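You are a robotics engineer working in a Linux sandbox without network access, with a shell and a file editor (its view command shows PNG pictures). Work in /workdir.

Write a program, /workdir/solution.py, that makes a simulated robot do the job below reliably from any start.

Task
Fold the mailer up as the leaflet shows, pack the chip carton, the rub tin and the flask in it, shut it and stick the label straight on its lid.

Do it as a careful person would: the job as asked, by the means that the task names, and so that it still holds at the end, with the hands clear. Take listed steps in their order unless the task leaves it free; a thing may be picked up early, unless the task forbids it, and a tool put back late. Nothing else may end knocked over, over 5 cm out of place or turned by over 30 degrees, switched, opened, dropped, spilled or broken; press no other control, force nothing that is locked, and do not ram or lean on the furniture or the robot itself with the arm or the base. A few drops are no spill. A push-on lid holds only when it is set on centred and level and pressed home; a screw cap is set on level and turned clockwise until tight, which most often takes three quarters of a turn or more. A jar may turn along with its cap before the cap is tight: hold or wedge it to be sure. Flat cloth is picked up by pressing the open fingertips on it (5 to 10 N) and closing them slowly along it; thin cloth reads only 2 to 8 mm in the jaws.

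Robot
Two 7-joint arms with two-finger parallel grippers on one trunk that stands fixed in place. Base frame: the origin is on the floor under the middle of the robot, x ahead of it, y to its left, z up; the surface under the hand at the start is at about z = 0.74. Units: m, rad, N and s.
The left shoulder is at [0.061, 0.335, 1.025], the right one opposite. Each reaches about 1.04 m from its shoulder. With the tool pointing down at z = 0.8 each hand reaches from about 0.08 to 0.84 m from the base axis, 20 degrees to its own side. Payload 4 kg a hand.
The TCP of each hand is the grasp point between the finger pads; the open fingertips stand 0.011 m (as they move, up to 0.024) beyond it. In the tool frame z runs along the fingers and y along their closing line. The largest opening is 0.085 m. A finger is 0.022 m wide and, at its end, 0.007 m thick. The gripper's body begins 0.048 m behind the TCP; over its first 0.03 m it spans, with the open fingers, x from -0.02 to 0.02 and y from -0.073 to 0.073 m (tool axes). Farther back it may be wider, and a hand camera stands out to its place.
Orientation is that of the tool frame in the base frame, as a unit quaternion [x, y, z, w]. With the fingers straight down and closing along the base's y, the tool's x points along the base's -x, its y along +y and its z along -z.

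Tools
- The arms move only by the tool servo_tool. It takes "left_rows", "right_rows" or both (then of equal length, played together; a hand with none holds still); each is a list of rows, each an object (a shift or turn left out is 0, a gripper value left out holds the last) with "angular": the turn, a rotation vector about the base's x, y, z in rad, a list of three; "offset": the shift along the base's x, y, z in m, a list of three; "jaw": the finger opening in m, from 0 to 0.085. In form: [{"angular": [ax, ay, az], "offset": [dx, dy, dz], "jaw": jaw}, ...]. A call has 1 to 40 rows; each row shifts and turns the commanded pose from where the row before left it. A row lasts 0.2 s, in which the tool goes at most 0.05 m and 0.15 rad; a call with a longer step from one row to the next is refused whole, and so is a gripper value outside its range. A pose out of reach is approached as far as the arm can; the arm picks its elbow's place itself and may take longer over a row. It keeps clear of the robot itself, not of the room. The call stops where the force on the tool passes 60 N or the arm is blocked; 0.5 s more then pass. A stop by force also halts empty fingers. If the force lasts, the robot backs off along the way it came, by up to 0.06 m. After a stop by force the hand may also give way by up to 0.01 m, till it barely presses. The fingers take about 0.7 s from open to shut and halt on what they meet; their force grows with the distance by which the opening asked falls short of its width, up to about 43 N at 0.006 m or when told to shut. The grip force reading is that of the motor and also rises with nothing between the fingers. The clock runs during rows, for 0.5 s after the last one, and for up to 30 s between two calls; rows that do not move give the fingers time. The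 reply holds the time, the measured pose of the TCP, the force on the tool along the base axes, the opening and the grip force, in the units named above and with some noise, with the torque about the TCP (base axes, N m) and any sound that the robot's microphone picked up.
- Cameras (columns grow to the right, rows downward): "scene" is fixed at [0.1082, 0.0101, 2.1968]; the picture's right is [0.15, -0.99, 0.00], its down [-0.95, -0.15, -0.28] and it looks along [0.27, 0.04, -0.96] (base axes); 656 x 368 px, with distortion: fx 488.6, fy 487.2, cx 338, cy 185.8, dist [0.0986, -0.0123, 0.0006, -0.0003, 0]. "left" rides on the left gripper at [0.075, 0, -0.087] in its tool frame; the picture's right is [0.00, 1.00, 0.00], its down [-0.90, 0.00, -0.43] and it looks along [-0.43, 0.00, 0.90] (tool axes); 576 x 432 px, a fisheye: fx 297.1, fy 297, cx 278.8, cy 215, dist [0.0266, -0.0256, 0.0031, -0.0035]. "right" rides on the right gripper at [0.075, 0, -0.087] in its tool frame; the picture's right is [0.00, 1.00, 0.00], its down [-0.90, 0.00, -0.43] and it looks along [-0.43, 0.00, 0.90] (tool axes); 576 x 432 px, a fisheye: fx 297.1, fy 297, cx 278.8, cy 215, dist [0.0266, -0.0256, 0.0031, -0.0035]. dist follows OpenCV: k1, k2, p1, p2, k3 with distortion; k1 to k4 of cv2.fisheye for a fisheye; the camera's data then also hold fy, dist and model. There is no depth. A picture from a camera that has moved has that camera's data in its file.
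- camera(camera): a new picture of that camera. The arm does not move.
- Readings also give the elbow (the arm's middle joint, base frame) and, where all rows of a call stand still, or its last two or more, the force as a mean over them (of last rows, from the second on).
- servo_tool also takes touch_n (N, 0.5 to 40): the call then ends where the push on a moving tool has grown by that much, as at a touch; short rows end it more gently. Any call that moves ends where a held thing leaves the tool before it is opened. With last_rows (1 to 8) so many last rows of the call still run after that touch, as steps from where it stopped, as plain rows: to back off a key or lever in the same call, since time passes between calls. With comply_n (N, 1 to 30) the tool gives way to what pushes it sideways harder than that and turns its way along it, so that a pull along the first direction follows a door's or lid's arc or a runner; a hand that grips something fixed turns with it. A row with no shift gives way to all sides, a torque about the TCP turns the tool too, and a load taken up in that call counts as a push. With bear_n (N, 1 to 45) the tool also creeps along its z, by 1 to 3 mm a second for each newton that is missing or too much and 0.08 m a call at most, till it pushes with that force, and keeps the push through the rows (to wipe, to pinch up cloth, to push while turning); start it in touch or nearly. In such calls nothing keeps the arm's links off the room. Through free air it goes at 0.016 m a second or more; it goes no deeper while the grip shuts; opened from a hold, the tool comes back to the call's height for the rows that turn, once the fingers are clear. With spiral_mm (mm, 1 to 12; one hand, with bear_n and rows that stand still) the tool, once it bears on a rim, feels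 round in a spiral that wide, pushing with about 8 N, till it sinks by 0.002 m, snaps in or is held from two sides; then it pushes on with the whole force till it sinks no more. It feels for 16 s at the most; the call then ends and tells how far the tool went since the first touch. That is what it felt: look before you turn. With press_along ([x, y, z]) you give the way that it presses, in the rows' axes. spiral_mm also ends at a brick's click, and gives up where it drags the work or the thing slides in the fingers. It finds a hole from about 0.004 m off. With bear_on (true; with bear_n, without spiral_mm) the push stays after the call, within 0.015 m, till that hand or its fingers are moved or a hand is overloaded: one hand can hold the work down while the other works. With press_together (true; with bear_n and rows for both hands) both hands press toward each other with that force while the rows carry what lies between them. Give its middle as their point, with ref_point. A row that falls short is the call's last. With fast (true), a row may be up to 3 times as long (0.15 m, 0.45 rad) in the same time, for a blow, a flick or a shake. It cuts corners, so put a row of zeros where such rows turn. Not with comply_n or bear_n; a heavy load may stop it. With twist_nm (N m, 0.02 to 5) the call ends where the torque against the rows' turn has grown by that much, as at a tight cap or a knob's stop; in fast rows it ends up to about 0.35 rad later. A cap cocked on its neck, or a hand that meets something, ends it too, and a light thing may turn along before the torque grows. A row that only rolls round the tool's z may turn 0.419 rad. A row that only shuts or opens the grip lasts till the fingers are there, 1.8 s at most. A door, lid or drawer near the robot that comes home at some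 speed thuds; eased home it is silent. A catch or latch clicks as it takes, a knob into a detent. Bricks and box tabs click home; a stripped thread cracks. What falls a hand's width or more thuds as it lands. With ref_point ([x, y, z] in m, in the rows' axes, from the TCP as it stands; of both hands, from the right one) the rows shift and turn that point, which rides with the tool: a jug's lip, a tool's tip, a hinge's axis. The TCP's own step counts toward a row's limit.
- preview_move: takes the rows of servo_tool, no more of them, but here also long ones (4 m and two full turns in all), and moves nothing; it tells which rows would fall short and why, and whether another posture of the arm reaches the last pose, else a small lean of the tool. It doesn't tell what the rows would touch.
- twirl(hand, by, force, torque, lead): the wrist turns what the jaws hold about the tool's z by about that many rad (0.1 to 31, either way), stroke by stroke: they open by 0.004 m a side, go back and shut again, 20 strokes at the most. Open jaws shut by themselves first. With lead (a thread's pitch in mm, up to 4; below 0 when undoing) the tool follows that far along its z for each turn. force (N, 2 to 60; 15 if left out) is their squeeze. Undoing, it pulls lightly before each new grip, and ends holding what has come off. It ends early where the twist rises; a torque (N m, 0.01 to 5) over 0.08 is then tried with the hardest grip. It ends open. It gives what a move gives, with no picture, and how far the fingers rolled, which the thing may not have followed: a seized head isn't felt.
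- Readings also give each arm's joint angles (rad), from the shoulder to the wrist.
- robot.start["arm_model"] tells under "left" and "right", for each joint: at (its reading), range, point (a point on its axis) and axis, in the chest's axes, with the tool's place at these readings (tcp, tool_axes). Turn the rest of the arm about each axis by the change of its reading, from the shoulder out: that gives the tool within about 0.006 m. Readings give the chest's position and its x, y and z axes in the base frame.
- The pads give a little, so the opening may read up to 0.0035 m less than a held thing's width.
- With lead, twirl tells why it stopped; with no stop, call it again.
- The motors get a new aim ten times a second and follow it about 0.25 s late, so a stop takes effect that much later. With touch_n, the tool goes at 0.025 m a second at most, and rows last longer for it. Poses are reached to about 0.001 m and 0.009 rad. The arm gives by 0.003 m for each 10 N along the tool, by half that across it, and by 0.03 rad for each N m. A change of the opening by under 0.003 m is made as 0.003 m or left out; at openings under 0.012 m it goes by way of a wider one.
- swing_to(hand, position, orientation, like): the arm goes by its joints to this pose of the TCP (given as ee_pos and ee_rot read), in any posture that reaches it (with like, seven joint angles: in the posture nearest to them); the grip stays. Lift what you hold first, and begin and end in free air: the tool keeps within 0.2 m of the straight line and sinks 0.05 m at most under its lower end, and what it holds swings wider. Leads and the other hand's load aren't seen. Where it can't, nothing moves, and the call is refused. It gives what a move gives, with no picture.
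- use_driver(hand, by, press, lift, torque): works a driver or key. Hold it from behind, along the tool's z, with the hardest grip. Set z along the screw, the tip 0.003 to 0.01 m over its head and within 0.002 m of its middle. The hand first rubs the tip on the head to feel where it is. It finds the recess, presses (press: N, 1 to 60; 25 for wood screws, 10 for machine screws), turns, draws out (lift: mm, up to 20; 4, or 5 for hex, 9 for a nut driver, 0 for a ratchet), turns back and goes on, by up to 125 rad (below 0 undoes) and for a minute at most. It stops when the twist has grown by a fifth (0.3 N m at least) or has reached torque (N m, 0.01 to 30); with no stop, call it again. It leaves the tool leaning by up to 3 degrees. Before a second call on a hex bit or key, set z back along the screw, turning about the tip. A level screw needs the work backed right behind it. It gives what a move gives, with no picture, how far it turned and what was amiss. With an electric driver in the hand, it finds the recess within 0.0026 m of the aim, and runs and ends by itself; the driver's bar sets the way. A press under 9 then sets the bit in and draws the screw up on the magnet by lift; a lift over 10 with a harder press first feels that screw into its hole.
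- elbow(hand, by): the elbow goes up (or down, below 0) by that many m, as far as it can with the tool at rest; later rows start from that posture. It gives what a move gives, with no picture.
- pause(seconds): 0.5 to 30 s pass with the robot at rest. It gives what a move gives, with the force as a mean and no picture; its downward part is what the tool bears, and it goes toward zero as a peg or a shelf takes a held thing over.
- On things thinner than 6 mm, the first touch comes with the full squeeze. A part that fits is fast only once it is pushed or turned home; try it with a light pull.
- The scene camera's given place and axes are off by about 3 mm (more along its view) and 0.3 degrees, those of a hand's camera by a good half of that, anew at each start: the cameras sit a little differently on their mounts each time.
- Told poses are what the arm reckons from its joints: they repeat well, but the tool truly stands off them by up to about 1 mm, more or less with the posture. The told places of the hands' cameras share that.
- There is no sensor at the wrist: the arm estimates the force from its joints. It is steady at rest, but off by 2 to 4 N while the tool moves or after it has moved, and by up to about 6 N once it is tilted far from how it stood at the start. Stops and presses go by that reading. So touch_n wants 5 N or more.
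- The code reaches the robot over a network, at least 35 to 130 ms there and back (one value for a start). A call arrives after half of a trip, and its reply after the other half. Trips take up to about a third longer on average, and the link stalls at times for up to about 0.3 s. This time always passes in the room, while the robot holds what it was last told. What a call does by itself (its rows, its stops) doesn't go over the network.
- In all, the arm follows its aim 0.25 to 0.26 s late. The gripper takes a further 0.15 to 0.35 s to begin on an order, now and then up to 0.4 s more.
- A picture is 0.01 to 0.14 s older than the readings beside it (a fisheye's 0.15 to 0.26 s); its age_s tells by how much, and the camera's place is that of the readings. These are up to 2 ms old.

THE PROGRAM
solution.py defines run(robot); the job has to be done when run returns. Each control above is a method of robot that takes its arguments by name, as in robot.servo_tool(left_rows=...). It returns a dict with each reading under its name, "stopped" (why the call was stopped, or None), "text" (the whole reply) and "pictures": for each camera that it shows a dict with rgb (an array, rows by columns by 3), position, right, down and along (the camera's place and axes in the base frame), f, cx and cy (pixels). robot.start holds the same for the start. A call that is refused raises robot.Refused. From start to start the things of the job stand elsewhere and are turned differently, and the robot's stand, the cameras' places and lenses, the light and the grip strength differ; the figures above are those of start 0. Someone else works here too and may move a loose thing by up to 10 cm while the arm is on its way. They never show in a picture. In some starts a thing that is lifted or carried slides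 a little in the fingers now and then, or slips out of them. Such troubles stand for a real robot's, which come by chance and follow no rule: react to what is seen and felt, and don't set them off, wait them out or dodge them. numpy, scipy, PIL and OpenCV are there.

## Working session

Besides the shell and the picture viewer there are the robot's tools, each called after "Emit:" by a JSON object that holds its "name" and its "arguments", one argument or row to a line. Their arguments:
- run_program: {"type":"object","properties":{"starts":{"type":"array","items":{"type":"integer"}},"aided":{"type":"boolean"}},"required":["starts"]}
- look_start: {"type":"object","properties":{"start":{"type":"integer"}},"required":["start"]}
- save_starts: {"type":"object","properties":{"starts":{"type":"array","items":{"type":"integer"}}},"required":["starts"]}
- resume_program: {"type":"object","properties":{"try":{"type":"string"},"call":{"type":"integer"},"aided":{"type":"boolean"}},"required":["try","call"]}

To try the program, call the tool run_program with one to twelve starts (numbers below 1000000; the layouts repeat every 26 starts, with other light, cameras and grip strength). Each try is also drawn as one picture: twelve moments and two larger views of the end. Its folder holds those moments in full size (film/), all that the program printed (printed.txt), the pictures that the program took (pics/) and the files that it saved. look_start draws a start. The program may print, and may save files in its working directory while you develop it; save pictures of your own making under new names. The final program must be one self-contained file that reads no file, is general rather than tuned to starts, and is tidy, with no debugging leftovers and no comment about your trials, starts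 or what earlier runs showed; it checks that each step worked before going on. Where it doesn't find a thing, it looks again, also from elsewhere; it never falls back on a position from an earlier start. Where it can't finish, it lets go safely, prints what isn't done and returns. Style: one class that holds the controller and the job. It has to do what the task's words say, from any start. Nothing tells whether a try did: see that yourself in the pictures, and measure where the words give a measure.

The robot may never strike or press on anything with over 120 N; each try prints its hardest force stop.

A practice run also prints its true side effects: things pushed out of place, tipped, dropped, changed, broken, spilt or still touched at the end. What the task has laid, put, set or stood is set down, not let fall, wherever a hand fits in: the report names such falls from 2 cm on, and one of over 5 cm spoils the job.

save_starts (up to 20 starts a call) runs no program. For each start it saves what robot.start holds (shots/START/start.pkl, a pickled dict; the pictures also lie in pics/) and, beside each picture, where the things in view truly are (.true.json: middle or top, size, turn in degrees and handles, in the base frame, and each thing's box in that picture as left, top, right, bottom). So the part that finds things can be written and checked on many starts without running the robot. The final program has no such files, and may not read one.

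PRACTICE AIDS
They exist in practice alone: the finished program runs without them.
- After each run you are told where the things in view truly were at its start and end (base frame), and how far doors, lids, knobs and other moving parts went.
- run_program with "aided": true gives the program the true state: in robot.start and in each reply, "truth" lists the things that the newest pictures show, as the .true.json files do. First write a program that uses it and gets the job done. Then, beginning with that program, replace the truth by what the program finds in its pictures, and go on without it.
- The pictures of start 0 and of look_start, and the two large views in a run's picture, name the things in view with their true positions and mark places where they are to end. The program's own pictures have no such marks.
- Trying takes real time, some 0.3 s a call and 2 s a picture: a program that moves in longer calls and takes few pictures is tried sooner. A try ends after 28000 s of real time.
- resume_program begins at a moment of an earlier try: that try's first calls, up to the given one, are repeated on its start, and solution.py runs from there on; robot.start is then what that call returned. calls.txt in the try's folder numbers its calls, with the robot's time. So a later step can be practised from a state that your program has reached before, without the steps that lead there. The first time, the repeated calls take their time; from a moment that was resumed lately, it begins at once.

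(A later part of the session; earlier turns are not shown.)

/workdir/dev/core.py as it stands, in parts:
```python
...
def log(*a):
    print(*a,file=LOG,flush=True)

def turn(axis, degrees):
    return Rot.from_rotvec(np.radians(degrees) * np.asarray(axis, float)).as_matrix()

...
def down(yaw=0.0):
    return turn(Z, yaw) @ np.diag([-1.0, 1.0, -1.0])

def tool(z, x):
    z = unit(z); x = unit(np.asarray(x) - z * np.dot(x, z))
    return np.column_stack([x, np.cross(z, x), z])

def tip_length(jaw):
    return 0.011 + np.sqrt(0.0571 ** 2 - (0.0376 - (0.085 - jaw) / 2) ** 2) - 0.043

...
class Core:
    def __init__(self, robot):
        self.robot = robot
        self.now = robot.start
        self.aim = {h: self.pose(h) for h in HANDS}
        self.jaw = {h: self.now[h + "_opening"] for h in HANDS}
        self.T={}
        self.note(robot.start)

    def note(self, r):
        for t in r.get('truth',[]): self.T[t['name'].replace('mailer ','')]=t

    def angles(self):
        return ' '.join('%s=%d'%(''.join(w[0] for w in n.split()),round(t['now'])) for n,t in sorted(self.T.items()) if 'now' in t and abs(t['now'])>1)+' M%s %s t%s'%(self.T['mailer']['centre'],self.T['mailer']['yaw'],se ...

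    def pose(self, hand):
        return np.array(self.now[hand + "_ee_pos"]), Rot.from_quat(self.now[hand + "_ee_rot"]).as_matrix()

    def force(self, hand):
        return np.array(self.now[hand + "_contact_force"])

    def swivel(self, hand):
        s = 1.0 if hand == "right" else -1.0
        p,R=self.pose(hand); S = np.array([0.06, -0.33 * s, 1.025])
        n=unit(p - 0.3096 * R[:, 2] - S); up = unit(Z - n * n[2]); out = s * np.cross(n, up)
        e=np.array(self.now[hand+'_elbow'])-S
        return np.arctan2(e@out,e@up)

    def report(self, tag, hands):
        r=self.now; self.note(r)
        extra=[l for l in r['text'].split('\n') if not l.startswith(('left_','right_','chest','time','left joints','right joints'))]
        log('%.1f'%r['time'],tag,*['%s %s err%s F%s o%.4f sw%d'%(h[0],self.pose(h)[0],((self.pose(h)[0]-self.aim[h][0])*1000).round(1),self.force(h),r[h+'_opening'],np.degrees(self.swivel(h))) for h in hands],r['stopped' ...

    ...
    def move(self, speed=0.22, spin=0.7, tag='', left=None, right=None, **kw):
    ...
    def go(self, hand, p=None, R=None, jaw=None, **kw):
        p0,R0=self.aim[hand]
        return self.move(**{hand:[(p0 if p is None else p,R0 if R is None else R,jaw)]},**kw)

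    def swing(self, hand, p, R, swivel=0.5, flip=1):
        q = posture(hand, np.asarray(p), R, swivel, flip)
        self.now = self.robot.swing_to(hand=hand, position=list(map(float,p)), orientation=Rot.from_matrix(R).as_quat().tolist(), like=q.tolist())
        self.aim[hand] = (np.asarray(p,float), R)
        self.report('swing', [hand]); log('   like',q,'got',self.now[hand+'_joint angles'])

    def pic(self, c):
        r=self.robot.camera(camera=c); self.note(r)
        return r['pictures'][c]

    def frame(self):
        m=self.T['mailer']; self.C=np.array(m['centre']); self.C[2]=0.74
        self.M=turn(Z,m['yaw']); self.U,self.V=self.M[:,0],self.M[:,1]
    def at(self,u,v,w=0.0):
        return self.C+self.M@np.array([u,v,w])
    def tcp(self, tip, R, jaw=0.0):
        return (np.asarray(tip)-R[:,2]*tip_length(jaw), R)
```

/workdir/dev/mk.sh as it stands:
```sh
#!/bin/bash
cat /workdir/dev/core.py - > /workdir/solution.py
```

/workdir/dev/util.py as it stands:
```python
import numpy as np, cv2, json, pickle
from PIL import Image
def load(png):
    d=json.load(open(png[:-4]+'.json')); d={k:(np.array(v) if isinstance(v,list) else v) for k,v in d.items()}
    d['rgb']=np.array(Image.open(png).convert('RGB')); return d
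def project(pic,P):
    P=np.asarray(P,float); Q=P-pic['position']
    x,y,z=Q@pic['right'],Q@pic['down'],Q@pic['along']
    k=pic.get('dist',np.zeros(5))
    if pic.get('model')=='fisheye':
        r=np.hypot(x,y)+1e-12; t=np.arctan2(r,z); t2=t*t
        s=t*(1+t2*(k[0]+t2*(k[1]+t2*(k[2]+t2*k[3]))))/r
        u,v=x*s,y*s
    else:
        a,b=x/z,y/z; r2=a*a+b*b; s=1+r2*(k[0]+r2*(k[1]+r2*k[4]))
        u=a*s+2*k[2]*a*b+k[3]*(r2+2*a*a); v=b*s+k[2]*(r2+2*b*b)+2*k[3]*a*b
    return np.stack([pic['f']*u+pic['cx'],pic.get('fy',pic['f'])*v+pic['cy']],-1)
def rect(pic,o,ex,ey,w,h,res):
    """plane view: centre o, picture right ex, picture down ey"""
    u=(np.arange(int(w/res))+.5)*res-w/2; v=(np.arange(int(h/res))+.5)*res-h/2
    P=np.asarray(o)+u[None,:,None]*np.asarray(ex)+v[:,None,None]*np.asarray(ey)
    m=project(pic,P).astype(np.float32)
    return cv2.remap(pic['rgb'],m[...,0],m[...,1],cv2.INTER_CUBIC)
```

```bash
cd /workdir; cut -d'|' -f1 $(ls -d runs/* | tail -1)/log.txt
```

```text
17.0 swing l [0.4499 0.4499 0.9799] err[-0.1 -0.1 -0.1] F[-1.7  0.3 -1.6] o0.0853 sw33  
   like [-1.0317  0.4755 -1.073   1.7201  0.4435  1.2149  2.9871] got [-1.037, 0.536, -1.117, 1.695, 0.506, 1.237, 2.943]
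21.3 swing r [ 0.45   -0.4504  0.9798] err[ 0.  -0.4 -0.2] F[ 0.9  1.4 -0.1] o0.0853 sw32  
   like [-1.0317  0.4755 -1.073   1.7201  0.4435  1.2149  2.9871] got [-1.023, 0.525, -1.093, 1.693, 0.492, 1.232, 2.955]
23.9  r [ 0.4751 -0.1133  0.8321] err[ 0.1  0.8 -0.5] F[ 1.9  0.  -1.1] o0.0853 sw42  
25.6  r [ 0.6247 -0.1228  0.832 ] err[-0.1 -0.8 -0.6] F[ 1.   0.4 -0.6] o0.0853 sw45  
27.0  r [ 0.6497 -0.1137  0.8322] err[-97.5 -35.4  -0.4] F[0.2 0.8 1.2] o0.0853 sw58  right hand out of reach, approached as far as the arm can: row 1 (row 1: joint 4 at its end (1 is at the shoulder); short by 0.017 m and 0.0 rad) 
28.0  r [ 0.6497 -0.1139  0.8323] err[-182.6 -131.2   -0.3] F[0.2 0.8 1.3] o0.0853 sw58  right hand out of reach, approached as far as the arm can: row 1 (row 1: joint 4 at its end (1 is at the shoulder); short by 0.037 m and 0.0 rad) 
30.4  r [0.473  0.0366 0.8324] err[ 0.2  0.4 -0.2] F[1.5 1.2 0.8] o0.0853 sw44  
32.4  r [0.5873 0.0304 0.8319] err[-15.4   1.   -0.7] F[-0.3 -0.6 -0.4] o0.0853 sw65  right hand out of reach, approached as far as the arm can: row 3 (row 3: joint 4 at its end (1 is at the shoulder); short by 0.015 m and 0.0 rad) 
36.3  r [ 0.3853 -0.1108  0.8402] err[1.  0.7 0.2] F[1.1 1.  1.6] o0.0000 sw28  
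37.5  r [ 0.3819 -0.1608  0.7767] err[ 0.2  0.6 -0.2] F[1.6 1.1 0.3] o0.0000 sw26  
38.3  r [ 0.3822 -0.1613  0.7769] err[0.5 0.1 0. ] F[ 1.2  0.4 -0.2] o0.0000 sw26  
41.1 touch r [ 0.3829 -0.161   0.7639] err[1.2 0.4 4. ] F[1.3 0.9 1.2] o0.0000 sw25 stopped in row 11 (right hand): the force on the tool changed by as much as was asked; the commanded pose now lies on the row's line, as far along as the tool got stopped in row 11 (right hand): the force on the tool changed by as much as was asked; the commanded pose now lies on the row's line, as far along as the tool got 
tip 0.7390106336825589
41.9 zero r [ 0.383  -0.1611  0.7639] err[ 0.1 -0.1  0. ] F[1.3 0.9 0.9] o0.0000 sw25  
42.8 -2 r [ 0.383  -0.1611  0.7639] err[ 0.1 -0.1  2. ] F[2.2 0.7 5.2] o0.0000 sw25  
43.6 zero r [ 0.383  -0.1611  0.7639] err[ 0.1 -0.1  2. ] F[2.1 0.7 5.2] o0.0000 sw25  
44.5 zero r [ 0.383  -0.1611  0.7639] err[ 0.1 -0.1  2. ] F[2.1 0.7 5.3] o0.0000 sw25  
45.3  r [ 0.3808 -0.1621  0.8046] err[-0.9 -0.7 -0.3] F[-0.8  1.2 -0.7] o0.0000 sw27  
47.8  r [ 0.5089 -0.0189  0.7766] err[-0.5 -1.  -0.3] F[ 0.7  1.6 -0.6] o0.0000 sw34  
48.6  r [ 0.5077 -0.0192  0.7768] err[-1.7 -1.3 -0.1] F[0.7 1.8 0. ] o0.0000 sw34  
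51.3 touch r [ 0.5079 -0.0192  0.7667] err[-1.5 -1.3  6.8] F[1.2 0.8 0.9] o0.0000 sw34 stopped in row 10 (right hand): the force on the tool changed by as much as was asked; the commanded pose now lies on the row's line, as far along as the tool got stopped in row 10 (right hand): the force on the tool changed by as much as was asked; the commanded pose now lies on the row's line, as far along as the tool got 
tip 0.741810633682559
52.1 zero r [ 0.5079 -0.0192  0.7667] err[0. 0. 0.] F[1.1 0.8 0.8] o0.0000 sw34  
53.0 -2 r [ 0.5079 -0.0192  0.7666] err[0.  0.  1.9] F[0.3 0.1 4.1] o0.0000 sw34  
53.9 zero r [ 0.5079 -0.0192  0.7666] err[0.  0.  1.9] F[0.3 0.1 3.9] o0.0000 sw34  
54.7 zero r [ 0.5079 -0.0192  0.7666] err[0.  0.  1.9] F[0.2 0.1 4. ] o0.0000 sw34  
55.7  r [ 0.5098 -0.0177  0.8048] err[ 0.4  0.2 -0.1] F[ 1.6  1.3 -0.8] o0.0000 sw35  
57.2  r [ 0.5097 -0.018   0.7754] err[ 0.3 -0.1  0.3] F[-0.6  1.6  0.4] o0.0400 sw34  
58.1  r [ 0.5098 -0.018   0.7756] err[ 0.4 -0.1  0.5] F[-0.6  1.6  0.4] o0.0400 sw34  
60.6 touch r [ 0.51   -0.018   0.7654] err[ 0.6 -0.1  7.3] F[-1.2  0.5  1.3] o0.0400 sw34 stopped in row 10 (right hand): the force on the tool changed by as much as was asked; the commanded pose now lies on the row's line, as far along as the tool got stopped in row 10 (right hand): the force on the tool changed by as much as was asked; the commanded pose now lies on the row's line, as far along as the tool got 
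tip 0.7423327683644801
61.5 zero r [ 0.5101 -0.0179  0.7654] err[0.1 0.1 0. ] F[-1.1  0.5  0.9] o0.0400 sw34  
62.3 -2 r [ 0.5101 -0.0179  0.7653] err[0.1 0.1 1.9] F[-1.9 -0.1  4.1] o0.0400 sw34  
63.1 zero r [ 0.5101 -0.0179  0.7653] err[0.1 0.1 1.9] F[-1.9 -0.1  4.1] o0.0400 sw34  
64.0 zero r [ 0.5101 -0.0179  0.7653] err[0.1 0.1 1.9] F[-1.9  0.   4. ] o0.0400 sw34  
65.6  r [ 0.5086 -0.0171  0.8019] err[-0.8  0.8 -1.2] F[ 1.3  1.  -0.7] o0.0400 sw35  
67.0  r [ 0.5097 -0.0074  0.762 ] err[-0.2  0.5 -1. ] F[ 0.1  2.5 -1.6] o0.0853 sw34  
67.9  r [ 0.5096 -0.0073  0.762 ] err[-0.3  0.6 -1. ] F[ 0.1  2.5 -1.5] o0.0853 sw34  
70.2 touch r [ 0.5097 -0.0073  0.7539] err[-0.2  0.6  7.9] F[0.1 1.9 1.2] o0.0853 sw34 stopped in row 8 (right hand): the force on the tool changed by as much as was asked; the commanded pose now lies on the row's line, as far along as the tool got stopped in row 8 (right hand): the force on the tool changed by as much as was asked; the commanded pose now lies on the row's line, as far along as the tool got 
tip 0.7429273342693289
71.0 zero r [ 0.5097 -0.0073  0.7539] err[0. 0. 0.] F[0.1 1.9 1. ] o0.0853 sw34  
71.9 -2 r [ 0.5097 -0.0072  0.7538] err[0.  0.1 1.9] F[-0.6  1.3  4.1] o0.0853 sw34  
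72.7 zero r [ 0.5097 -0.0072  0.7538] err[0.  0.1 1.9] F[-0.6  1.2  4.3] o0.0853 sw34  
73.6 zero r [ 0.5097 -0.0072  0.7538] err[0.  0.1 1.9] F[-0.6  1.3  4.3] o0.0853 sw34  
74.4  r [ 0.5098 -0.0083  0.7911] err[-0.1 -0.4  0.1] F[-0.5  0.7  1.5] o0.0853 sw34  
```

```bash
cd /workdir; ls runs/005_start8/pics/*.png | tr '\n' ' '; python3 - <<'E'
import sys,glob; sys.path.insert(0,'dev')
from util import *
fs=sorted(glob.glob('runs/005_start8/pics/*right.png'))[1:]
W=Image.new('RGB',(576*3,432*3))
for i,f in enumerate(fs[:9]): W.paste(Image.open(f),(576*(i%3),432*(i//3)))
W.save('pics/a.png')
E
```

```text
runs/005_start8/pics/000_left.png runs/005_start8/pics/000_right.png runs/005_start8/pics/000_scene.png runs/005_start8/pics/004_scene.png runs/005_start8/pics/006_right.png runs/005_start8/pics/008_right.png runs/005_start8/pics/011_right.png runs/005_start8/pics/013_right.png runs/005_start8/pics/015_right.png runs/005_start8/pics/018_right.png runs/005_start8/pics/020_scene.png runs/005_start8/pics/030_right.png runs/005_start8/pics/041_right.png runs/005_start8/pics/052_right.png runs/005_start8/pics/062_right.png 
```

View /workdir/pics/a.png

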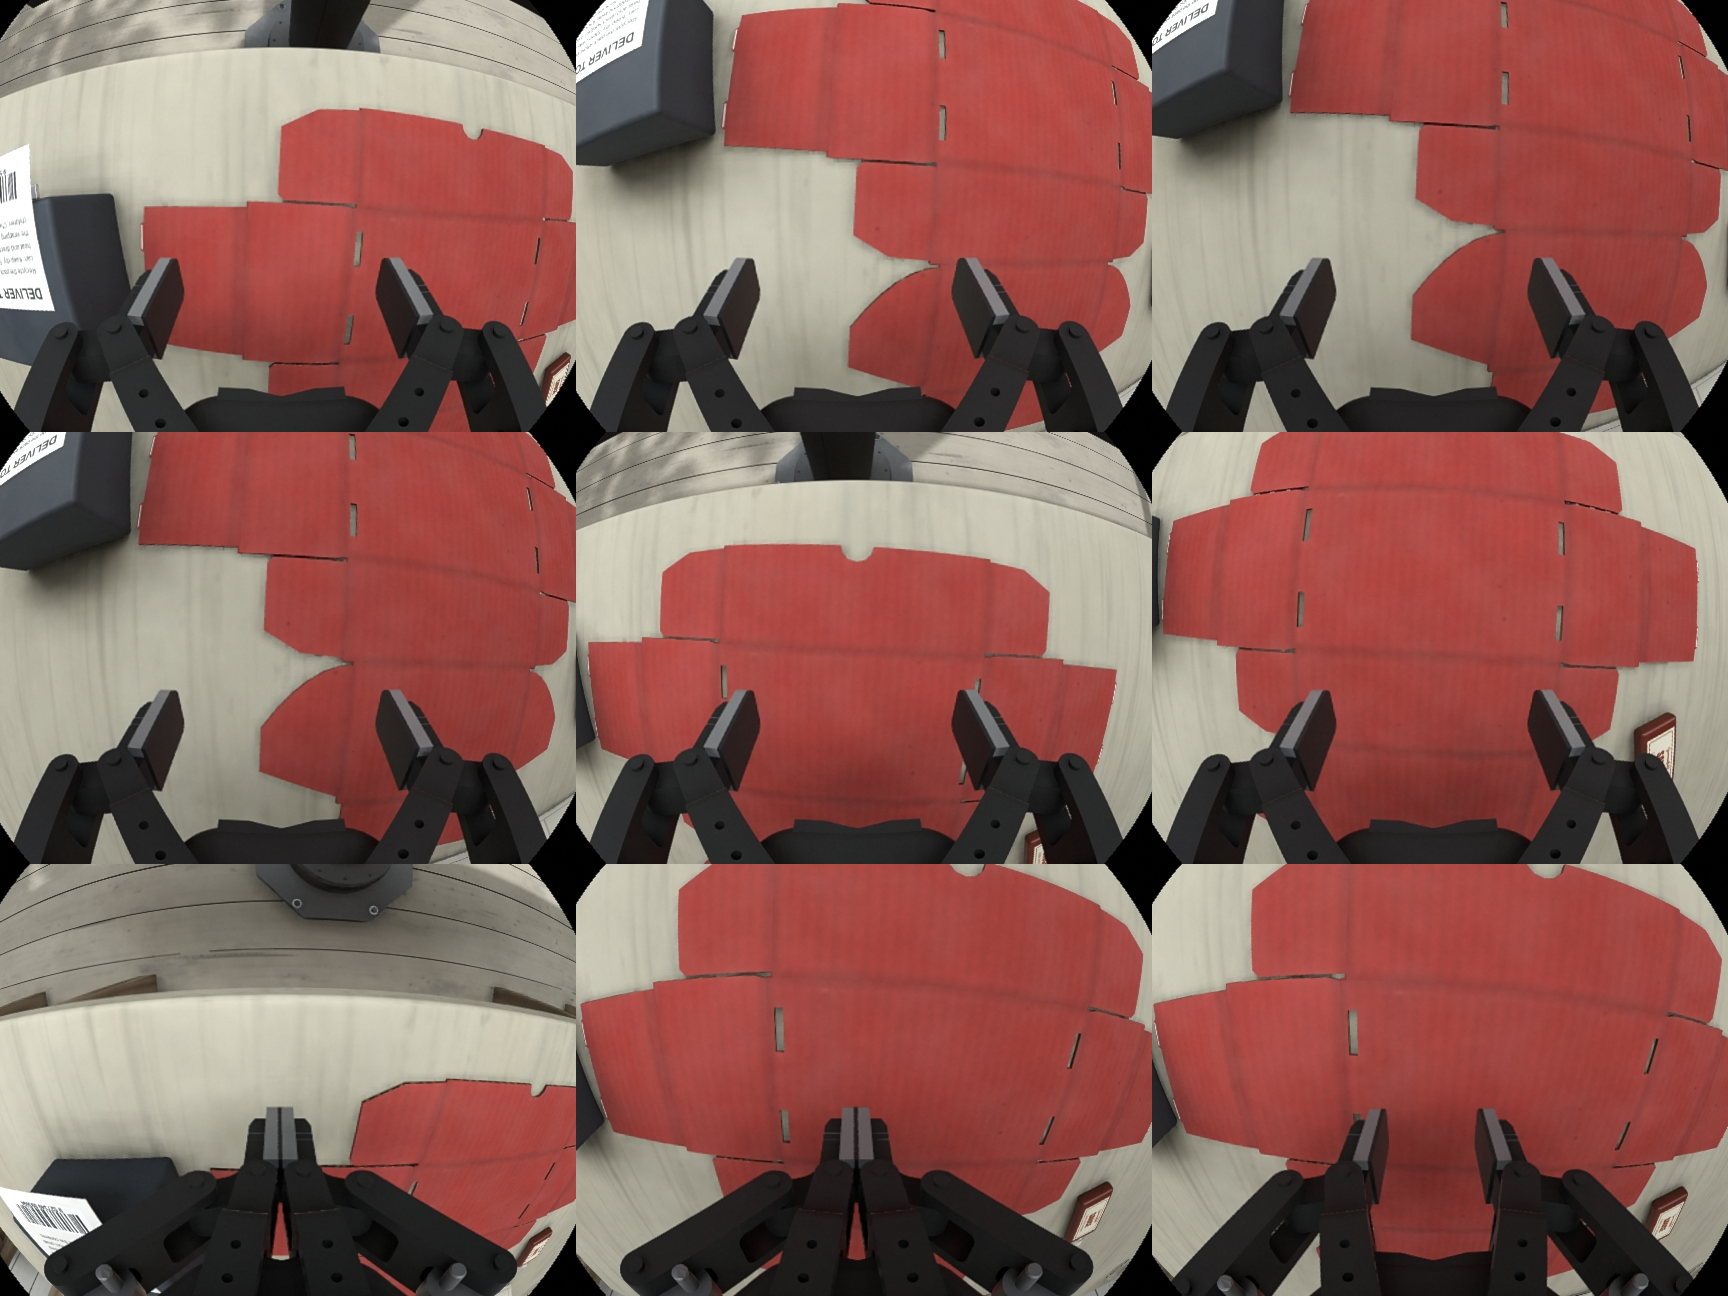

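```bash
cd /workdir; python3 - <<'E'
import sys,glob; sys.path.insert(0,'dev')
from util import *
a=np.radians(-93); U=np.array([np.cos(a),np.sin(a),0]); V=np.array([-np.sin(a),np.cos(a),0]); C=np.array([.512,.032,.743])
def view(f,u,v,w,h,res=0.0003):
    im=rect(load(f),C+u*U+v*V,U,-V,w,h,res).copy()
    for x in np.arange(-0.3,0.3,0.02):
        px=int((x-u+w/2)/res)
        if 0<=px<im.shape[1]: cv2.line(im,(px,0),(px,im.shape[0]),(0,0,255),1); cv2.putText(im,'%d'%round(x*1000),(px+2,12),0,0.4,(0,0,0))
    for y in np.arange(-0.2,0.4,0.02):
        py=int((v+h/2-y)/res)
        if 0<=py<im.shape[0]: cv2.line(im,(0,py),(im.shape[1],py),(0,0,255),1); cv2.putText(im,'%d'%round(y*1000),(2,py-2),0,0.4,(0,0,0))
    return im
d='runs/005_start8/pics/'
A=view(d+'006_right.png',0.12,-0.02,0.28,0.26); B=view(d+'013_right.png',0.12,0.13,0.28,0.26)
Image.fromarray(np.hstack([A,B])).save('pics/a.png')
E
```

```text
(no output)
```

View /workdir/pics/a.png

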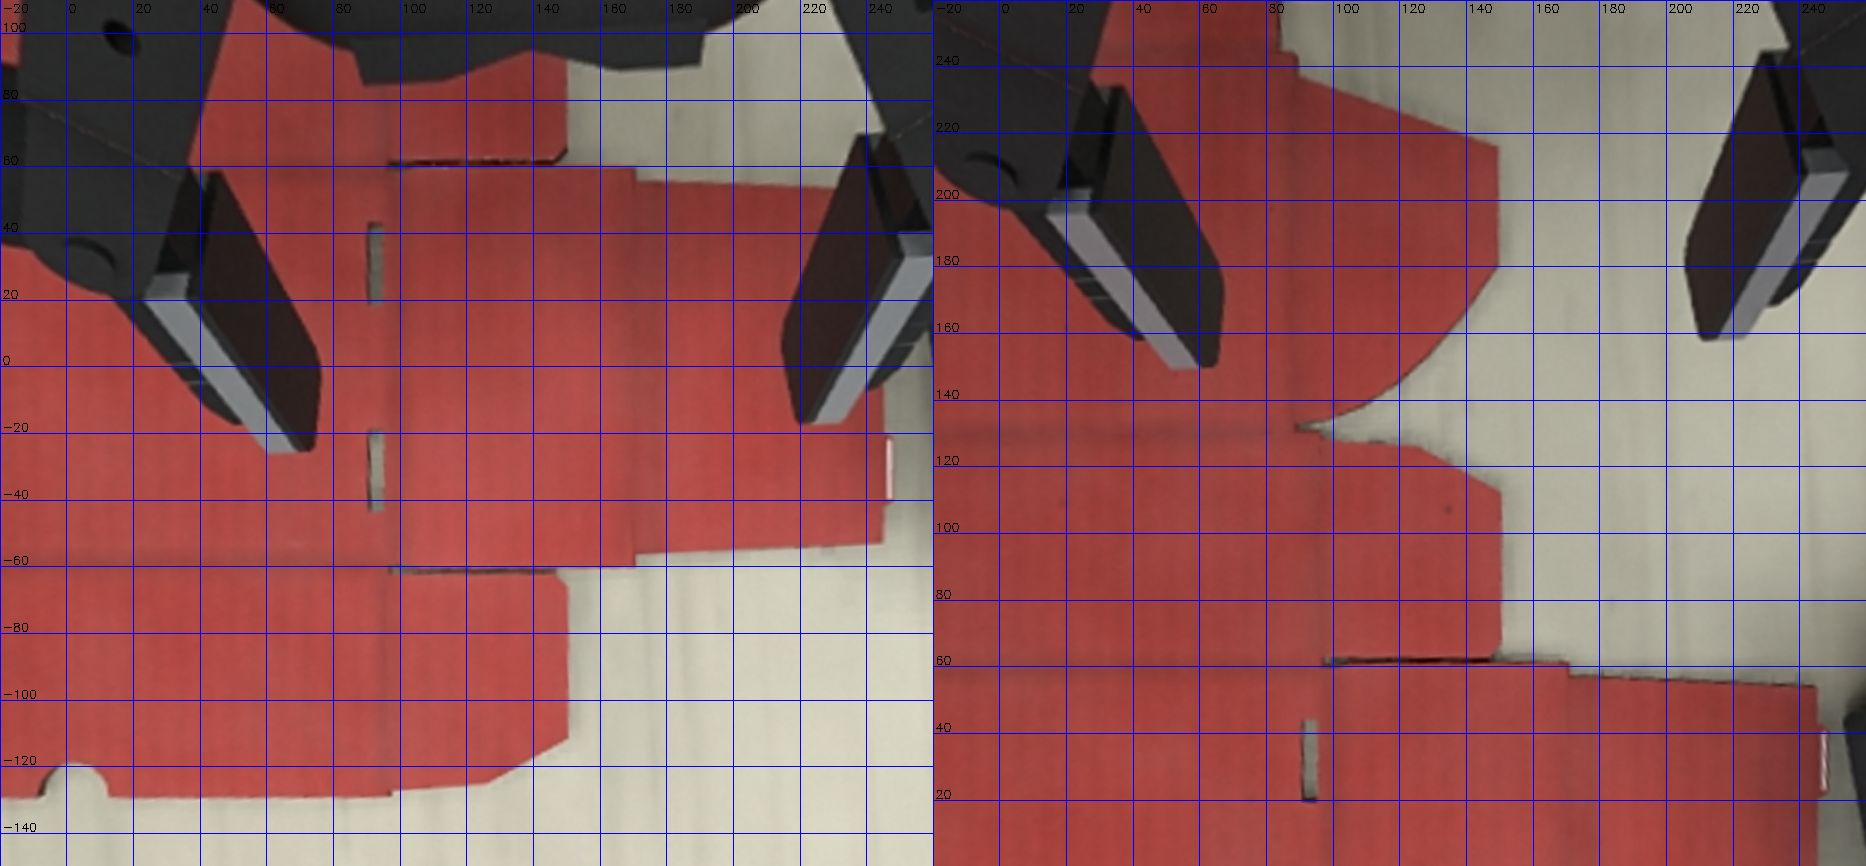

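```bash
cd /workdir; python3 - <<'E'
s=open('dev/core.py').read()
s=s.replace("return 0.011 + np.sqrt(0.0571 ** 2 - (0.0376 - (0.085 - jaw) / 2) ** 2) - 0.043","return 0.011 + 0.93 * (np.sqrt(0.0571 ** 2 - (0.0376 - (0.085 - jaw) / 2) ** 2) - 0.043)")
s=s.replace("""not l.startswith(('left_',""","""not l.startswith(('stopped','left_',""").replace("r['stopped'] or ''","(r['stopped'] or '').split(';')[0][8:90]")
s=s.replace("        self.note(robot.start)\n","""        self.note(robot.start)
        self.T0=dict(self.T)
""")
s+='''
    def settle(self, hand, n=1):
        for _ in range(n):
            p,R=self.aim[hand]; e=p-self.pose(hand)[0]
            if np.linalg.norm(e)<0.0004: break
            self.now=self.robot.servo_tool(**{hand+'_rows':[dict(offset=e.tolist())]}); self.report('settle',[hand])
'''
open('dev/core.py','w').write(s)
E
dev/mk.sh <<'E'
def run(robot):
    c=Core(robot); c.frame(); U,V=c.U,c.V
    c.swing('left',[0.45,0.40,0.98],down(0))
    c.swing('right',[0.45,-0.40,0.98],down(0))
    c.pic('scene')
    RL=tool(turn(V,-25)@-Z,-V); RR=tool(-Z,-V)
    log(RL[:,2],U)
    c.move(left=[c.tcp(c.at(-0.05,0.02,0.08),RL)+(0,),c.tcp(c.at(-0.05,0.02,0.012),RL)],right=[c.tcp(c.at(0.06,-0.15,0.12),RR)+(0,),c.tcp(c.at(0.06,-0.146,0.01),RR)])
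    c.go('left',bear_n=15,bear_on=True,press_along=[0,0,-1],tag='hold')
    c.go('right',*c.tcp(c.at(0.06,-0.146,-0.003),RR),speed=0.01,touch_n=5,tag='table')
    c.go('right',c.aim['right'][0]+0.0005*Z,tag='up')
    c.go('right',c.aim['right'][0]+0.012*V,speed=0.008,touch_n=5,tag='edge')
    c.pic('right')
    p0=c.aim['right'][0]; log('edge at v',(p0-c.C)@V+0.011)
    L=0.0703
    c.go('right',p0+0.0015*V,tag='press')
    for th in (3,6,10,15,20,30,45,60,75,90):
        t=np.radians(th)
        c.go('right',p0+(0.0015+L*(1-np.cos(t)))*V+(L*np.sin(t)-0.012*np.clip((th-40)/50,0,1))*Z,speed=0.03,tag='arc%d'%th)
        if th in(20,60): c.pic('right')
    p1=c.aim['right'][0]
    for over in (0,0.015,0.03,0.04):
        c.go('right',p1+over*V-over*0.4*Z,speed=0.05,tag='over%.3f'%over)
        c.go('right',p1-0.05*V,speed=0.05,tag='back')
        c.go('right',tag='wait')
    c.now=robot.pause(seconds=10); c.report('10s',['right'])
    c.now=robot.pause(seconds=30); c.report('30s',['right'])
    c.pic('scene')
E
```

```text
(no output)
```

Emit:
{"name": "run_program", "arguments": {
  "starts": [8],
  "aided": true
}}

```text
start 8: the program ran to its end; ended at 106 s after 37 calls; force stops 0; side effects: wm box is still touched; picture: runs/006_start8/film.png
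truly, at the start (base frame, m): mailer middle [0.512, 0.032, 0.741], turned -93.0 degrees; chip carton middle [0.442, 0.451, 0.748], turned -140.0 degrees; mailer inside top [0.516, 0.032, 0.743], turned -93.0 degrees; rub tin middle [0.571, 0.509, 0.748], turned 16.0 degrees; flask middle [0.676, 0.237, 0.748], turned 16.0 degrees; label middle [0.459, -0.294, 0.815], turned -82.0 degrees; mailer right front ear middle [0.413, -0.085, 0.741], turned to -0.0 degrees (shut 90.0, open 0.0); mailer right outer wall middle [0.505, -0.102, 0.741], turned to -0.0 degrees (shut 90.0, open 0.0); mailer right wall top middle [0.503, -0.141, 0.741], turned to 0.0 degrees (shut 90.0, open 0.0); mailer front wall middle [0.418, 0.037, 0.741], turned to 0.0 degrees (shut 90.0, open 0.0); mailer right inner wall middle [0.501, -0.179, 0.741], turned to 0.0 degrees (shut 90.0, open 0.0); mailer right back ear middle [0.599, -0.094, 0.741], turned to 0.0 degrees (shut 90.0, open 0.0); mailer back wall middle [0.607, 0.027, 0.741], turned to -0.0 degrees (shut 90.0, open 0.0); label feeder middle [0.494, -0.289, 0.777], turned -82.0 degrees; mailer left front ear middle [0.425, 0.158, 0.741], turned to -0.0 degrees (shut 90.0, open 0.0); mailer left outer wall middle [0.519, 0.166, 0.741], turned to -0.0 degrees (shut 90.0, open 0.0)
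truly, at the end (base frame, m): mailer middle [0.514, 0.031, 0.741], turned -93.0 degrees; chip carton middle [0.442, 0.451, 0.748], turned -140.0 degrees; mailer inside top [0.518, 0.031, 0.743], turned -93.0 degrees; rub tin middle [0.571, 0.509, 0.748], turned 16.0 degrees; flask middle [0.676, 0.237, 0.748], turned 16.0 degrees; label middle [0.459, -0.294, 0.815], turned -82.0 degrees; mailer left outer wall middle [0.52, 0.165, 0.742], turned to 0.0 degrees (shut 90.0, open 0.0); mailer left back ear middle [0.613, 0.148, 0.742], turned to 0.0 degrees (shut 90.0, open 0.0); mailer back wall middle [0.609, 0.027, 0.741], turned to 0.0 degrees (shut 90.0, open 0.0); mailer front wall middle [0.42, 0.035, 0.742], turned to 0.8 degrees (shut 90.0, open 0.0); mailer right front ear middle [0.415, -0.086, 0.742], turned to 0.0 degrees (shut 90.0, open 0.0); mailer left wall top middle [0.522, 0.204, 0.742], turned to -0.0 degrees (shut 90.0, open 0.0); mailer left front ear middle [0.426, 0.156, 0.742], turned to 0.0 degrees (shut 90.0, open 0.0); mailer left inner wall middle [0.524, 0.242, 0.742], turned to -0.0 degrees (shut 90.0, open 0.0); mailer right outer wall middle [0.508, -0.103, 0.741], turned to 0.0 degrees (shut 90.0, open 0.0); mailer left lid wing middle [0.706, 0.136, 0.741], turned to 0.0 degrees (shut 90.0, open 0.0)
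truly, parts that move: mailer right front ear turns from 90 (shut) to 0 (open) degrees: -0 at the start, -0 to -0 on the way, 0 at the end; mailer right outer wall turns from 90 (shut) to 0 (open) degrees: -0 at the start, -0 to -0 on the way, 0 at the end; mailer right wall top turns from 90 (shut) to 0 (open) degrees: 0 at the start, 0 to 0 on the way, -0 at the end; mailer front wall turns from 90 (shut) to 0 (open) degrees: 0 at the start, 0 to 1.6 on the way, 0.8 at the end; mailer right inner wall turns from 90 (shut) to 0 (open) degrees: 0 at the start, 0 to 0 on the way, 0 at the end; mailer right back ear turns from 90 (shut) to 0 (open) degrees: 0 at the start, 0 to 0 on the way, 0 at the end; mailer back wall turns from 90 (shut) to 0 (open) degrees: -0 at the start, -0 to -0 on the way, 0 at the end; mailer left front ear turns from 90 (shut) to 0 (open) degrees: -0 at the start, -0 to -0 on the way, 0 at the end
```

```bash
cd /workdir; cat $(ls -d runs/* | tail -1)/log.txt
```

```text
16.7 swing l [0.4503 0.4003 0.9796] err[ 0.3  0.3 -0.4] F[-1.3 -0.3 -0.8] o0.0853 sw30  |  M[0.512, 0.032, 0.741] -93.0 t0
   like [-0.9528  0.4602 -1.1147  1.7565  0.4411  1.205   2.8573] got [-0.927, 0.499, -1.101, 1.728, 0.473, 1.216, 2.841]
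20.8 swing r [ 0.4496 -0.3998  0.98  ] err[-0.4  0.2  0. ] F[-0.5  0.8 -0.4] o0.0853 sw30  |  M[0.512, 0.032, 0.741] -93.0 t0
   like [-0.9528  0.4602 -1.1147  1.7565  0.4411  1.205   2.8573] got [-0.923, 0.489, -1.089, 1.731, 0.461, 1.208, 2.854]
[-0.0221 -0.422  -0.9063] [-0.0523 -0.9986  0.    ]
24.9  l [0.5342 0.0912 0.7737] err[-0.9  0.2  0. ] F[-0.1 -0.4 -0.7] o0.0000 sw43 r [ 0.3633 -0.0206  0.7739] err[ 0.2 -0.3 -0. ] F[ 0.2  0.9 -0.2] o0.0000 sw28  |  M[0.512, 0.032, 0.741] -93.0 t0
25.7 hold l [0.5345 0.0908 0.7675] err[-0.6 -0.2 -6.2] F[ 0.4 -0.2 -0.7] o0.0000 sw43  |  M[0.512, 0.032, 0.741] -93.0 t0
27.9 table r [ 0.3632 -0.0212  0.7637] err[ 0.1 -0.9  2.8] F[1.  2.6 1.2] o0.0000 sw28 in row 7 (right hand): the force on the tool changed by as much as was asked |  M[0.512, 0.032, 0.741] -93.0 t0
28.7 up r [ 0.3633 -0.0211  0.7638] err[ 0.1  0.1 -0.4] F[1.1 2.6 1.2] o0.0000 sw28  |  M[0.512, 0.032, 0.741] -93.0 t0
30.8 edge r [ 0.3693 -0.0209  0.7649] err[-5.9  0.9  0.7] F[0.2 0.9 0.9] o0.0000 sw28 in row 7 (right hand): the force on the tool changed by as much as was asked |  M[0.514, 0.031, 0.741] -93.0 t0
edge at v -0.12873586252422597
31.8 press r [ 0.3701 -0.0213  0.7638] err[-0.7 -0.3 -1.1] F[0.1 1.  0.7] o0.0000 sw28  |  M[0.514, 0.031, 0.741] -93.0 t0
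32.6 arc3 r [ 0.3704 -0.0212  0.7683] err[-0.5 -0.2 -0.3] F[-2.2 -0.5  0.5] o0.0000 sw29  | fw=2 M[0.514, 0.031, 0.741] -93.0 t0
34.2 arc6 r [ 0.37   -0.0216  0.7713] err[-1.2 -0.6 -0.9] F[1.4 0.3 0.4] o0.0000 sw29  |  M[0.514, 0.031, 0.741] -93.0 t0
35.1 arc10 r [ 0.3707 -0.0211  0.7768] err[-1.2 -0.1 -0.3] F[ 0.4 -0.7 -0.5] o0.0000 sw29  |  M[0.514, 0.031, 0.741] -93.0 t0
36.1 arc15 r [ 0.3723 -0.0208  0.7825] err[-0.9  0.3 -0.6] F[ 0.1  1.6 -0.3] o0.0000 sw29  |  M[0.514, 0.031, 0.741] -93.0 t0
37.1 arc20 r [ 0.3739 -0.0206  0.7886] err[-1.1  0.6 -0.3] F[ 2.1  1.3 -2. ] o0.0000 sw29  |  M[0.514, 0.031, 0.741] -93.0 t0
38.5 arc30 r [ 0.3796 -0.0208  0.7997] err[-0.6  0.7 -0.4] F[0.6 0.5 0.1] o0.0000 sw29  |  M[0.514, 0.031, 0.741] -93.0 t0
39.7 arc45 r [ 0.3904 -0.0222  0.8132] err[-1.  -0.1 -0.2] F[0.1 0.8 1.6] o0.0000 sw30  |  M[0.514, 0.031, 0.741] -93.0 t0
41.0 arc60 r [ 0.4045 -0.0226  0.8204] err[-1.4  0.2 -0.6] F[ 0.1  1.6 -0.2] o0.0000 sw31  |  M[0.514, 0.031, 0.741] -93.0 t0
42.3 arc75 r [ 0.4213 -0.0233  0.8239] err[-1.5  0.4 -0.5] F[-0.8  2.5  0.7] o0.0000 sw31  |  M[0.514, 0.031, 0.741] -93.0 t0
43.8 arc90 r [ 0.4394 -0.0249  0.8229] err[-1.6 -0.2 -0.3] F[ 0.7 -0.4 -0.5] o0.0000 sw32  |  M[0.514, 0.031, 0.741] -93.0 t0
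44.6 over0.000 r [ 0.4392 -0.0248  0.8229] err[-1.8 -0.1 -0.3] F[ 0.7 -0.4 -0.5] o0.0000 sw32  |  M[0.514, 0.031, 0.741] -93.0 t0
47.0 back r [ 0.3899 -0.022   0.8218] err[-1.2  0.  -1.4] F[ 1.5  2.2 -1.1] o0.0000 sw30  |  M[0.514, 0.031, 0.741] -93.0 t0
47.8 wait r [ 0.39   -0.022   0.8219] err[-1.1  0.  -1.3] F[ 1.5  2.2 -1.1] o0.0000 sw30  |  M[0.514, 0.031, 0.741] -93.0 t0
49.8 over0.015 r [ 0.4557 -0.0256  0.8155] err[-0.3 -0.2 -1.7] F[0.8 1.4 0.3] o0.0000 sw33  |  M[0.514, 0.031, 0.741] -93.0 t0
51.8 back r [ 0.3902 -0.0218  0.822 ] err[-0.9  0.2 -1.2] F[ 0.8  1.5 -0.2] o0.0000 sw30  |  M[0.514, 0.031, 0.741] -93.0 t0
52.7 wait r [ 0.3904 -0.0219  0.8216] err[-0.7  0.1 -1.6] F[ 0.8  1.6 -0.2] o0.0000 sw30  |  M[0.514, 0.031, 0.741] -93.0 t0
55.1 over0.030 r [ 0.4704 -0.0265  0.8099] err[-0.6 -0.3 -1.3] F[ 0.1  0.8 -2.4] o0.0000 sw33  |  M[0.514, 0.031, 0.741] -93.0 t0
57.5 back r [ 0.39   -0.0221  0.8221] err[-1.1 -0.1 -1.1] F[ 1.3  1.3 -0.3] o0.0000 sw30  |  M[0.514, 0.031, 0.741] -93.0 t0
58.3 wait r [ 0.3903 -0.0221  0.8218] err[-0.8 -0.1 -1.4] F[ 1.4  1.4 -0.4] o0.0000 sw30  |  M[0.514, 0.031, 0.741] -93.0 t0
61.0 over0.040 r [ 0.4804 -0.0276  0.8054] err[-0.5 -0.8 -1.8] F[ 0.  -0.1 -0.5] o0.0000 sw33  |  M[0.514, 0.031, 0.741] -93.0 t0
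63.7 back r [ 0.3904 -0.022   0.8223] err[-0.7  0.  -0.9] F[1.2 0.9 0.4] o0.0000 sw30  |  M[0.514, 0.031, 0.741] -93.0 t0
64.5 wait r [ 0.3903 -0.0221  0.822 ] err[-0.8 -0.1 -1.2] F[1.2 0.9 0.4] o0.0000 sw30  |  M[0.514, 0.031, 0.741] -93.0 t0
75.1 10s r [ 0.3903 -0.0221  0.822 ] err[-0.8 -0.1 -1.2] F[1.3 0.8 0.4] o0.0000 sw30  |  M[0.514, 0.031, 0.741] -93.0 t0
105.8 30s r [ 0.3903 -0.0221  0.822 ] err[-0.8 -0.1 -1.2] F[1.3 0.9 0.4] o0.0000 sw30  |  M[0.514, 0.031, 0.741] -93.0 t0
```

```bash
cd /workdir; python3 - <<'E'
s=open('dev/core.py').read()
s=s.replace("""*['%s %s err%s F%s o%.4f sw%d'%(h[0],self.pose(h)[0],((self.pose(h)[0]-self.aim[h][0])*1000).round(1),self.force(h),r[h+'_opening'],np.degrees(self.swivel(h))) for h in hands]""","""*['%s(%s) e(%s) F(%s)'%(h[0],fmt(self.local(h)*1000,0),fmt(self.M.T@(self.pose(h)[0]-self.aim[h][0])*1000,1),fmt(self.M.T@self.force(h),0))+(' o%.1f'%(r[h+'_opening']*1000) if r[h+'_opening']>0.0005 else '') for h in hands]""")
s=s.replace("def turn(axis","def fmt(v,n): return ','.join('%.*f'%(n,x) for x in v)\ndef turn(axis")
s=s.replace("""+' M%s %s t%s'%(self.T['mailer']['centre'],self.T['mailer']['yaw'],self.T['mailer']['tilt'])""","""+self.shift()""")
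s=s.replace("(r['stopped'] or '').split(';')[0][8:90]","('TOUCH' if 'as much as was asked' in (r['stopped'] or '') else (r['stopped'] or '').split(';')[0][8:120])")
s=s.replace("; log('   like',q,'got',self.now[hand+'_joint angles'])","")
s=s.replace("        self.T0=dict(self.T)\n","        self.frame()\n")
s=s.replace("self.M=turn(Z,m['yaw']);","self.yaw=m['yaw']; self.M=turn(Z,m['yaw']);")
s+='''
    def local(self,h):
        p,R=self.pose(h); return self.M.T@(p+R[:,2]*tip_length(self.now[h+'_opening'])-self.C)
    def shift(self):
        m=self.T['mailer']; d=self.M.T@(np.array(m['centre'])-self.C-[0,0,0.001])*1000; a=(m['yaw']-self.yaw+180)%360-180
        return ' M(%s) y%d t%d'%(fmt(d,0),a,m['tilt']) if np.abs(d).max()>1.1 or a or m['tilt'] else ''
    def hold(self,hand,n=15):
        self.now=self.robot.servo_tool(**{hand+'_rows':[dict(offset=[0,0,0])]*10},bear_n=n,bear_on=True,press_along=[0,0,-1]); self.report('hold',[hand]); self.aim[hand]=self.pose(hand)
'''
open('dev/core.py','w').write(s)
E
dev/mk.sh <<'E'
def run(robot):
    c=Core(robot); U,V=c.U,c.V
    c.swing('left',[0.45,0.40,0.98],down(0))
    c.swing('right',[0.45,-0.40,0.98],down(0))
    c.pic('scene')
    RL=tool(turn(V,-25)@-Z,-V); RR=tool(-Z,-V)
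    c.move(left=[c.tcp(c.at(-0.05,0.02,0.08),RL)+(0,),c.tcp(c.at(-0.05,0.02,0.010),RL)],right=[c.tcp(c.at(0.06,-0.15,0.12),RR)+(0,),c.tcp(c.at(0.06,-0.146,0.01),RR)])
    c.hold('left')
    c.go('right',*c.tcp(c.at(0.06,-0.146,-0.003),RR),speed=0.01,touch_n=5,tag='table')
    c.go('right',c.aim['right'][0]+0.0005*Z,tag='up')
    c.go('right',c.aim['right'][0]+0.012*V,speed=0.008,touch_n=5,tag='edge')
    p0=c.aim['right'][0]; log('edge at v',(p0-c.C)@V+0.011)
    L=0.0703
    c.go('right',p0+0.003*V,tag='press')
    for th in (3,6,10,15,20,30,45,60,75,90):
        t=np.radians(th)
        c.go('right',p0+(0.003+L*(1-np.cos(t)))*V+(L*np.sin(t)-0.012*np.clip((th-40)/50,0,1))*Z,speed=0.03,tag='arc%d'%th)
    p1=c.aim['right'][0]
    for over in (0,0.015,0.03,0.04):
        c.go('right',p1+over*V-over*0.4*Z,speed=0.05,tag='over%.3f'%over)
        c.go('right',p1-0.05*V,speed=0.05,tag='back')
    c.now=robot.pause(seconds=10); c.report('10s',['right'])
    c.now=robot.pause(seconds=30); c.report('30s',['right'])
E
```

```text
(no output)
```

Emit:
{"name": "run_program", "arguments": {
  "starts": [8],
  "aided": true
}}

```text
start 8: the program ran to its end; ended at 102 s after 29 calls; force stops 0; side effects: wm box is still touched; picture: runs/007_start8/film.png
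truly, at the start (base frame, m): mailer middle [0.512, 0.032, 0.741], turned -93.0 degrees; chip carton middle [0.442, 0.451, 0.748], turned -140.0 degrees; mailer inside top [0.516, 0.032, 0.743], turned -93.0 degrees; rub tin middle [0.571, 0.509, 0.748], turned 16.0 degrees; flask middle [0.676, 0.237, 0.748], turned 16.0 degrees; label middle [0.459, -0.294, 0.815], turned -82.0 degrees; mailer right front ear middle [0.413, -0.085, 0.741], turned to -0.0 degrees (shut 90.0, open 0.0); mailer right outer wall middle [0.505, -0.102, 0.741], turned to -0.0 degrees (shut 90.0, open 0.0); mailer right wall top middle [0.503, -0.141, 0.741], turned to 0.0 degrees (shut 90.0, open 0.0); mailer front wall middle [0.418, 0.037, 0.741], turned to 0.0 degrees (shut 90.0, open 0.0); mailer right inner wall middle [0.501, -0.179, 0.741], turned to 0.0 degrees (shut 90.0, open 0.0); mailer right back ear middle [0.599, -0.094, 0.741], turned to 0.0 degrees (shut 90.0, open 0.0); mailer back wall middle [0.607, 0.027, 0.741], turned to -0.0 degrees (shut 90.0, open 0.0); label feeder middle [0.494, -0.289, 0.777], turned -82.0 degrees; mailer left front ear middle [0.425, 0.158, 0.741], turned to -0.0 degrees (shut 90.0, open 0.0); mailer left outer wall middle [0.519, 0.166, 0.741], turned to -0.0 degrees (shut 90.0, open 0.0)
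truly, at the end (base frame, m): mailer middle [0.515, 0.031, 0.741], turned -92.0 degrees; chip carton middle [0.442, 0.451, 0.748], turned -140.0 degrees; mailer inside top [0.519, 0.03, 0.743], turned -92.0 degrees; rub tin middle [0.571, 0.509, 0.748], turned 16.0 degrees; flask middle [0.676, 0.237, 0.748], turned 16.0 degrees; label middle [0.459, -0.294, 0.815], turned -82.0 degrees; mailer left outer wall middle [0.52, 0.164, 0.742], turned to 0.0 degrees (shut 90.0, open 0.0); mailer left back ear middle [0.613, 0.148, 0.742], turned to 0.0 degrees (shut 90.0, open 0.0); mailer back wall middle [0.61, 0.027, 0.741], turned to 0.0 degrees (shut 90.0, open 0.0); mailer front wall middle [0.421, 0.034, 0.742], turned to 0.6 degrees (shut 90.0, open 0.0); mailer right front ear middle [0.418, -0.087, 0.742], turned to 0.0 degrees (shut 90.0, open 0.0); mailer left wall top middle [0.522, 0.203, 0.742], turned to -0.0 degrees (shut 90.0, open 0.0); mailer left front ear middle [0.427, 0.155, 0.742], turned to 0.0 degrees (shut 90.0, open 0.0); mailer left inner wall middle [0.523, 0.242, 0.742], turned to -0.0 degrees (shut 90.0, open 0.0); mailer right outer wall middle [0.511, -0.103, 0.741], turned to 0.0 degrees (shut 90.0, open 0.0); mailer left lid wing middle [0.707, 0.137, 0.741], turned to 0.0 degrees (shut 90.0, open 0.0)
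truly, parts that move: mailer right front ear turns from 90 (shut) to 0 (open) degrees: -0 at the start, -0 to -0 on the way, 0 at the end; mailer right outer wall turns from 90 (shut) to 0 (open) degrees: -0 at the start, -0 to -0 on the way, 0 at the end; mailer right wall top turns from 90 (shut) to 0 (open) degrees: 0 at the start, 0 to 0 on the way, -0 at the end; mailer front wall turns from 90 (shut) to 0 (open) degrees: 0 at the start, 0 to 4.1 on the way, 0.6 at the end; mailer right inner wall turns from 90 (shut) to 0 (open) degrees: 0 at the start, 0 to 0 on the way, 0 at the end; mailer right back ear turns from 90 (shut) to 0 (open) degrees: 0 at the start, 0 to 0 on the way, 0 at the end; mailer back wall turns from 90 (shut) to 0 (open) degrees: -0 at the start, -0 to -0 on the way, 0 at the end; mailer left front ear turns from 90 (shut) to 0 (open) degrees: -0 at the start, -0 to -0 on the way, 0 at the end
```

```bash
cd /workdir; cat $(ls -d runs/* | tail -1)/log.txt
```

```text
16.7 swing l(-364,-81,229) e(0.4,-0.1,-0.3) F(1,-1,-0) o85.3  | 
20.8 swing r(435,-39,229) e(0.1,0.2,0.1) F(-0,-1,0) o85.3  | 
24.1  l(-50,20,10) e(-0.2,-0.5,-0.1) F(0,-0,-1) r(60,-147,10) e(-0.4,-0.9,-0.2) F(-1,1,1)  | 
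26.7 hold l(-50,20,3) e(-0.4,-0.2,-6.7) F(-3,-4,14)  | 
29.0 table r(61,-147,-0) e(0.9,-0.6,2.8) F(-2,1,1) TOUCH | 
29.9 up r(60,-146,0) e(-0.6,0.8,-0.1) F(-1,1,0)  | 
32.2 edge r(61,-139,0) e(-0.0,-3.9,0.2) F(-1,-1,-1) TOUCH |  M(1,3,0) y1 t0
edge at v -0.12750610550877473
33.1 press r(60,-137,1) e(-0.7,-1.3,0.1) F(-1,-3,0)  |  M(1,3,0) y1 t0
33.9 arc3 r(61,-137,3) e(-0.2,-1.1,-0.9) F(-1,-2,0)  | fw=2 M(1,3,0) y1 t0
34.8 arc6 r(60,-136,7) e(-0.5,-1.1,-0.6) F(-1,-2,-1)  | fw=4 M(1,3,0) y1 t0
35.6 arc10 r(60,-134,13) e(-0.8,0.5,-0.0) F(-0,1,0)  |  M(1,3,0) y1 t0
36.6 arc15 r(60,-133,19) e(-0.8,-0.4,0.3) F(-1,1,1)  |  M(1,3,0) y1 t0
37.6 arc20 r(60,-131,25) e(-0.9,0.1,0.3) F(-1,1,0)  |  M(1,3,0) y1 t0
38.9 arc30 r(60,-126,36) e(-1.2,0.0,0.0) F(-2,-1,-0)  |  M(1,3,0) y1 t0
40.1 arc45 r(60,-115,50) e(-0.9,-0.2,0.6) F(-2,1,0)  |  M(1,3,0) y1 t0
41.3 arc60 r(60,-100,57) e(-0.6,-0.1,0.1) F(-1,1,-1)  |  M(1,3,0) y1 t0
42.5 arc75 r(60,-83,60) e(-0.5,0.0,-0.0) F(-1,-0,-1)  |  M(1,3,0) y1 t0
44.0 arc90 r(60,-66,59) e(-0.3,-0.6,0.2) F(0,1,-0)  |  M(1,3,0) y1 t0
44.8 over0.000 r(60,-66,59) e(-0.5,-0.8,0.0) F(0,1,-0)  |  M(1,3,0) y1 t0
46.5 back r(60,-116,59) e(-0.8,-0.4,0.2) F(-3,-1,-1)  |  M(1,3,0) y1 t0
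48.5 over0.015 r(60,-50,52) e(-0.6,-0.0,-0.4) F(-2,-1,-1)  |  M(1,3,0) y1 t0
50.6 back r(60,-116,58) e(-0.9,-0.4,-0.3) F(-0,3,0)  |  M(1,3,0) y1 t0
53.0 over0.030 r(61,-36,47) e(-0.2,-0.4,0.3) F(-2,-0,1)  |  M(1,3,0) y1 t0
55.6 back r(60,-116,59) e(-0.4,-0.6,0.1) F(-0,1,-1)  |  M(1,3,0) y1 t0
58.2 over0.040 r(61,-26,42) e(0.2,-0.3,-0.5) F(-1,-0,-0)  |  M(1,3,0) y1 t0
60.8 back r(60,-116,58) e(-0.5,-0.7,-0.4) F(-1,-0,1)  |  M(1,3,0) y1 t0
71.5 10s r(60,-116,59) e(-0.6,-0.9,-0.2) F(-1,0,1)  |  M(1,3,0) y1 t0
102.1 30s r(60,-116,59) e(-0.6,-0.8,-0.2) F(-1,0,1)  |  M(1,3,0) y1 t0
```

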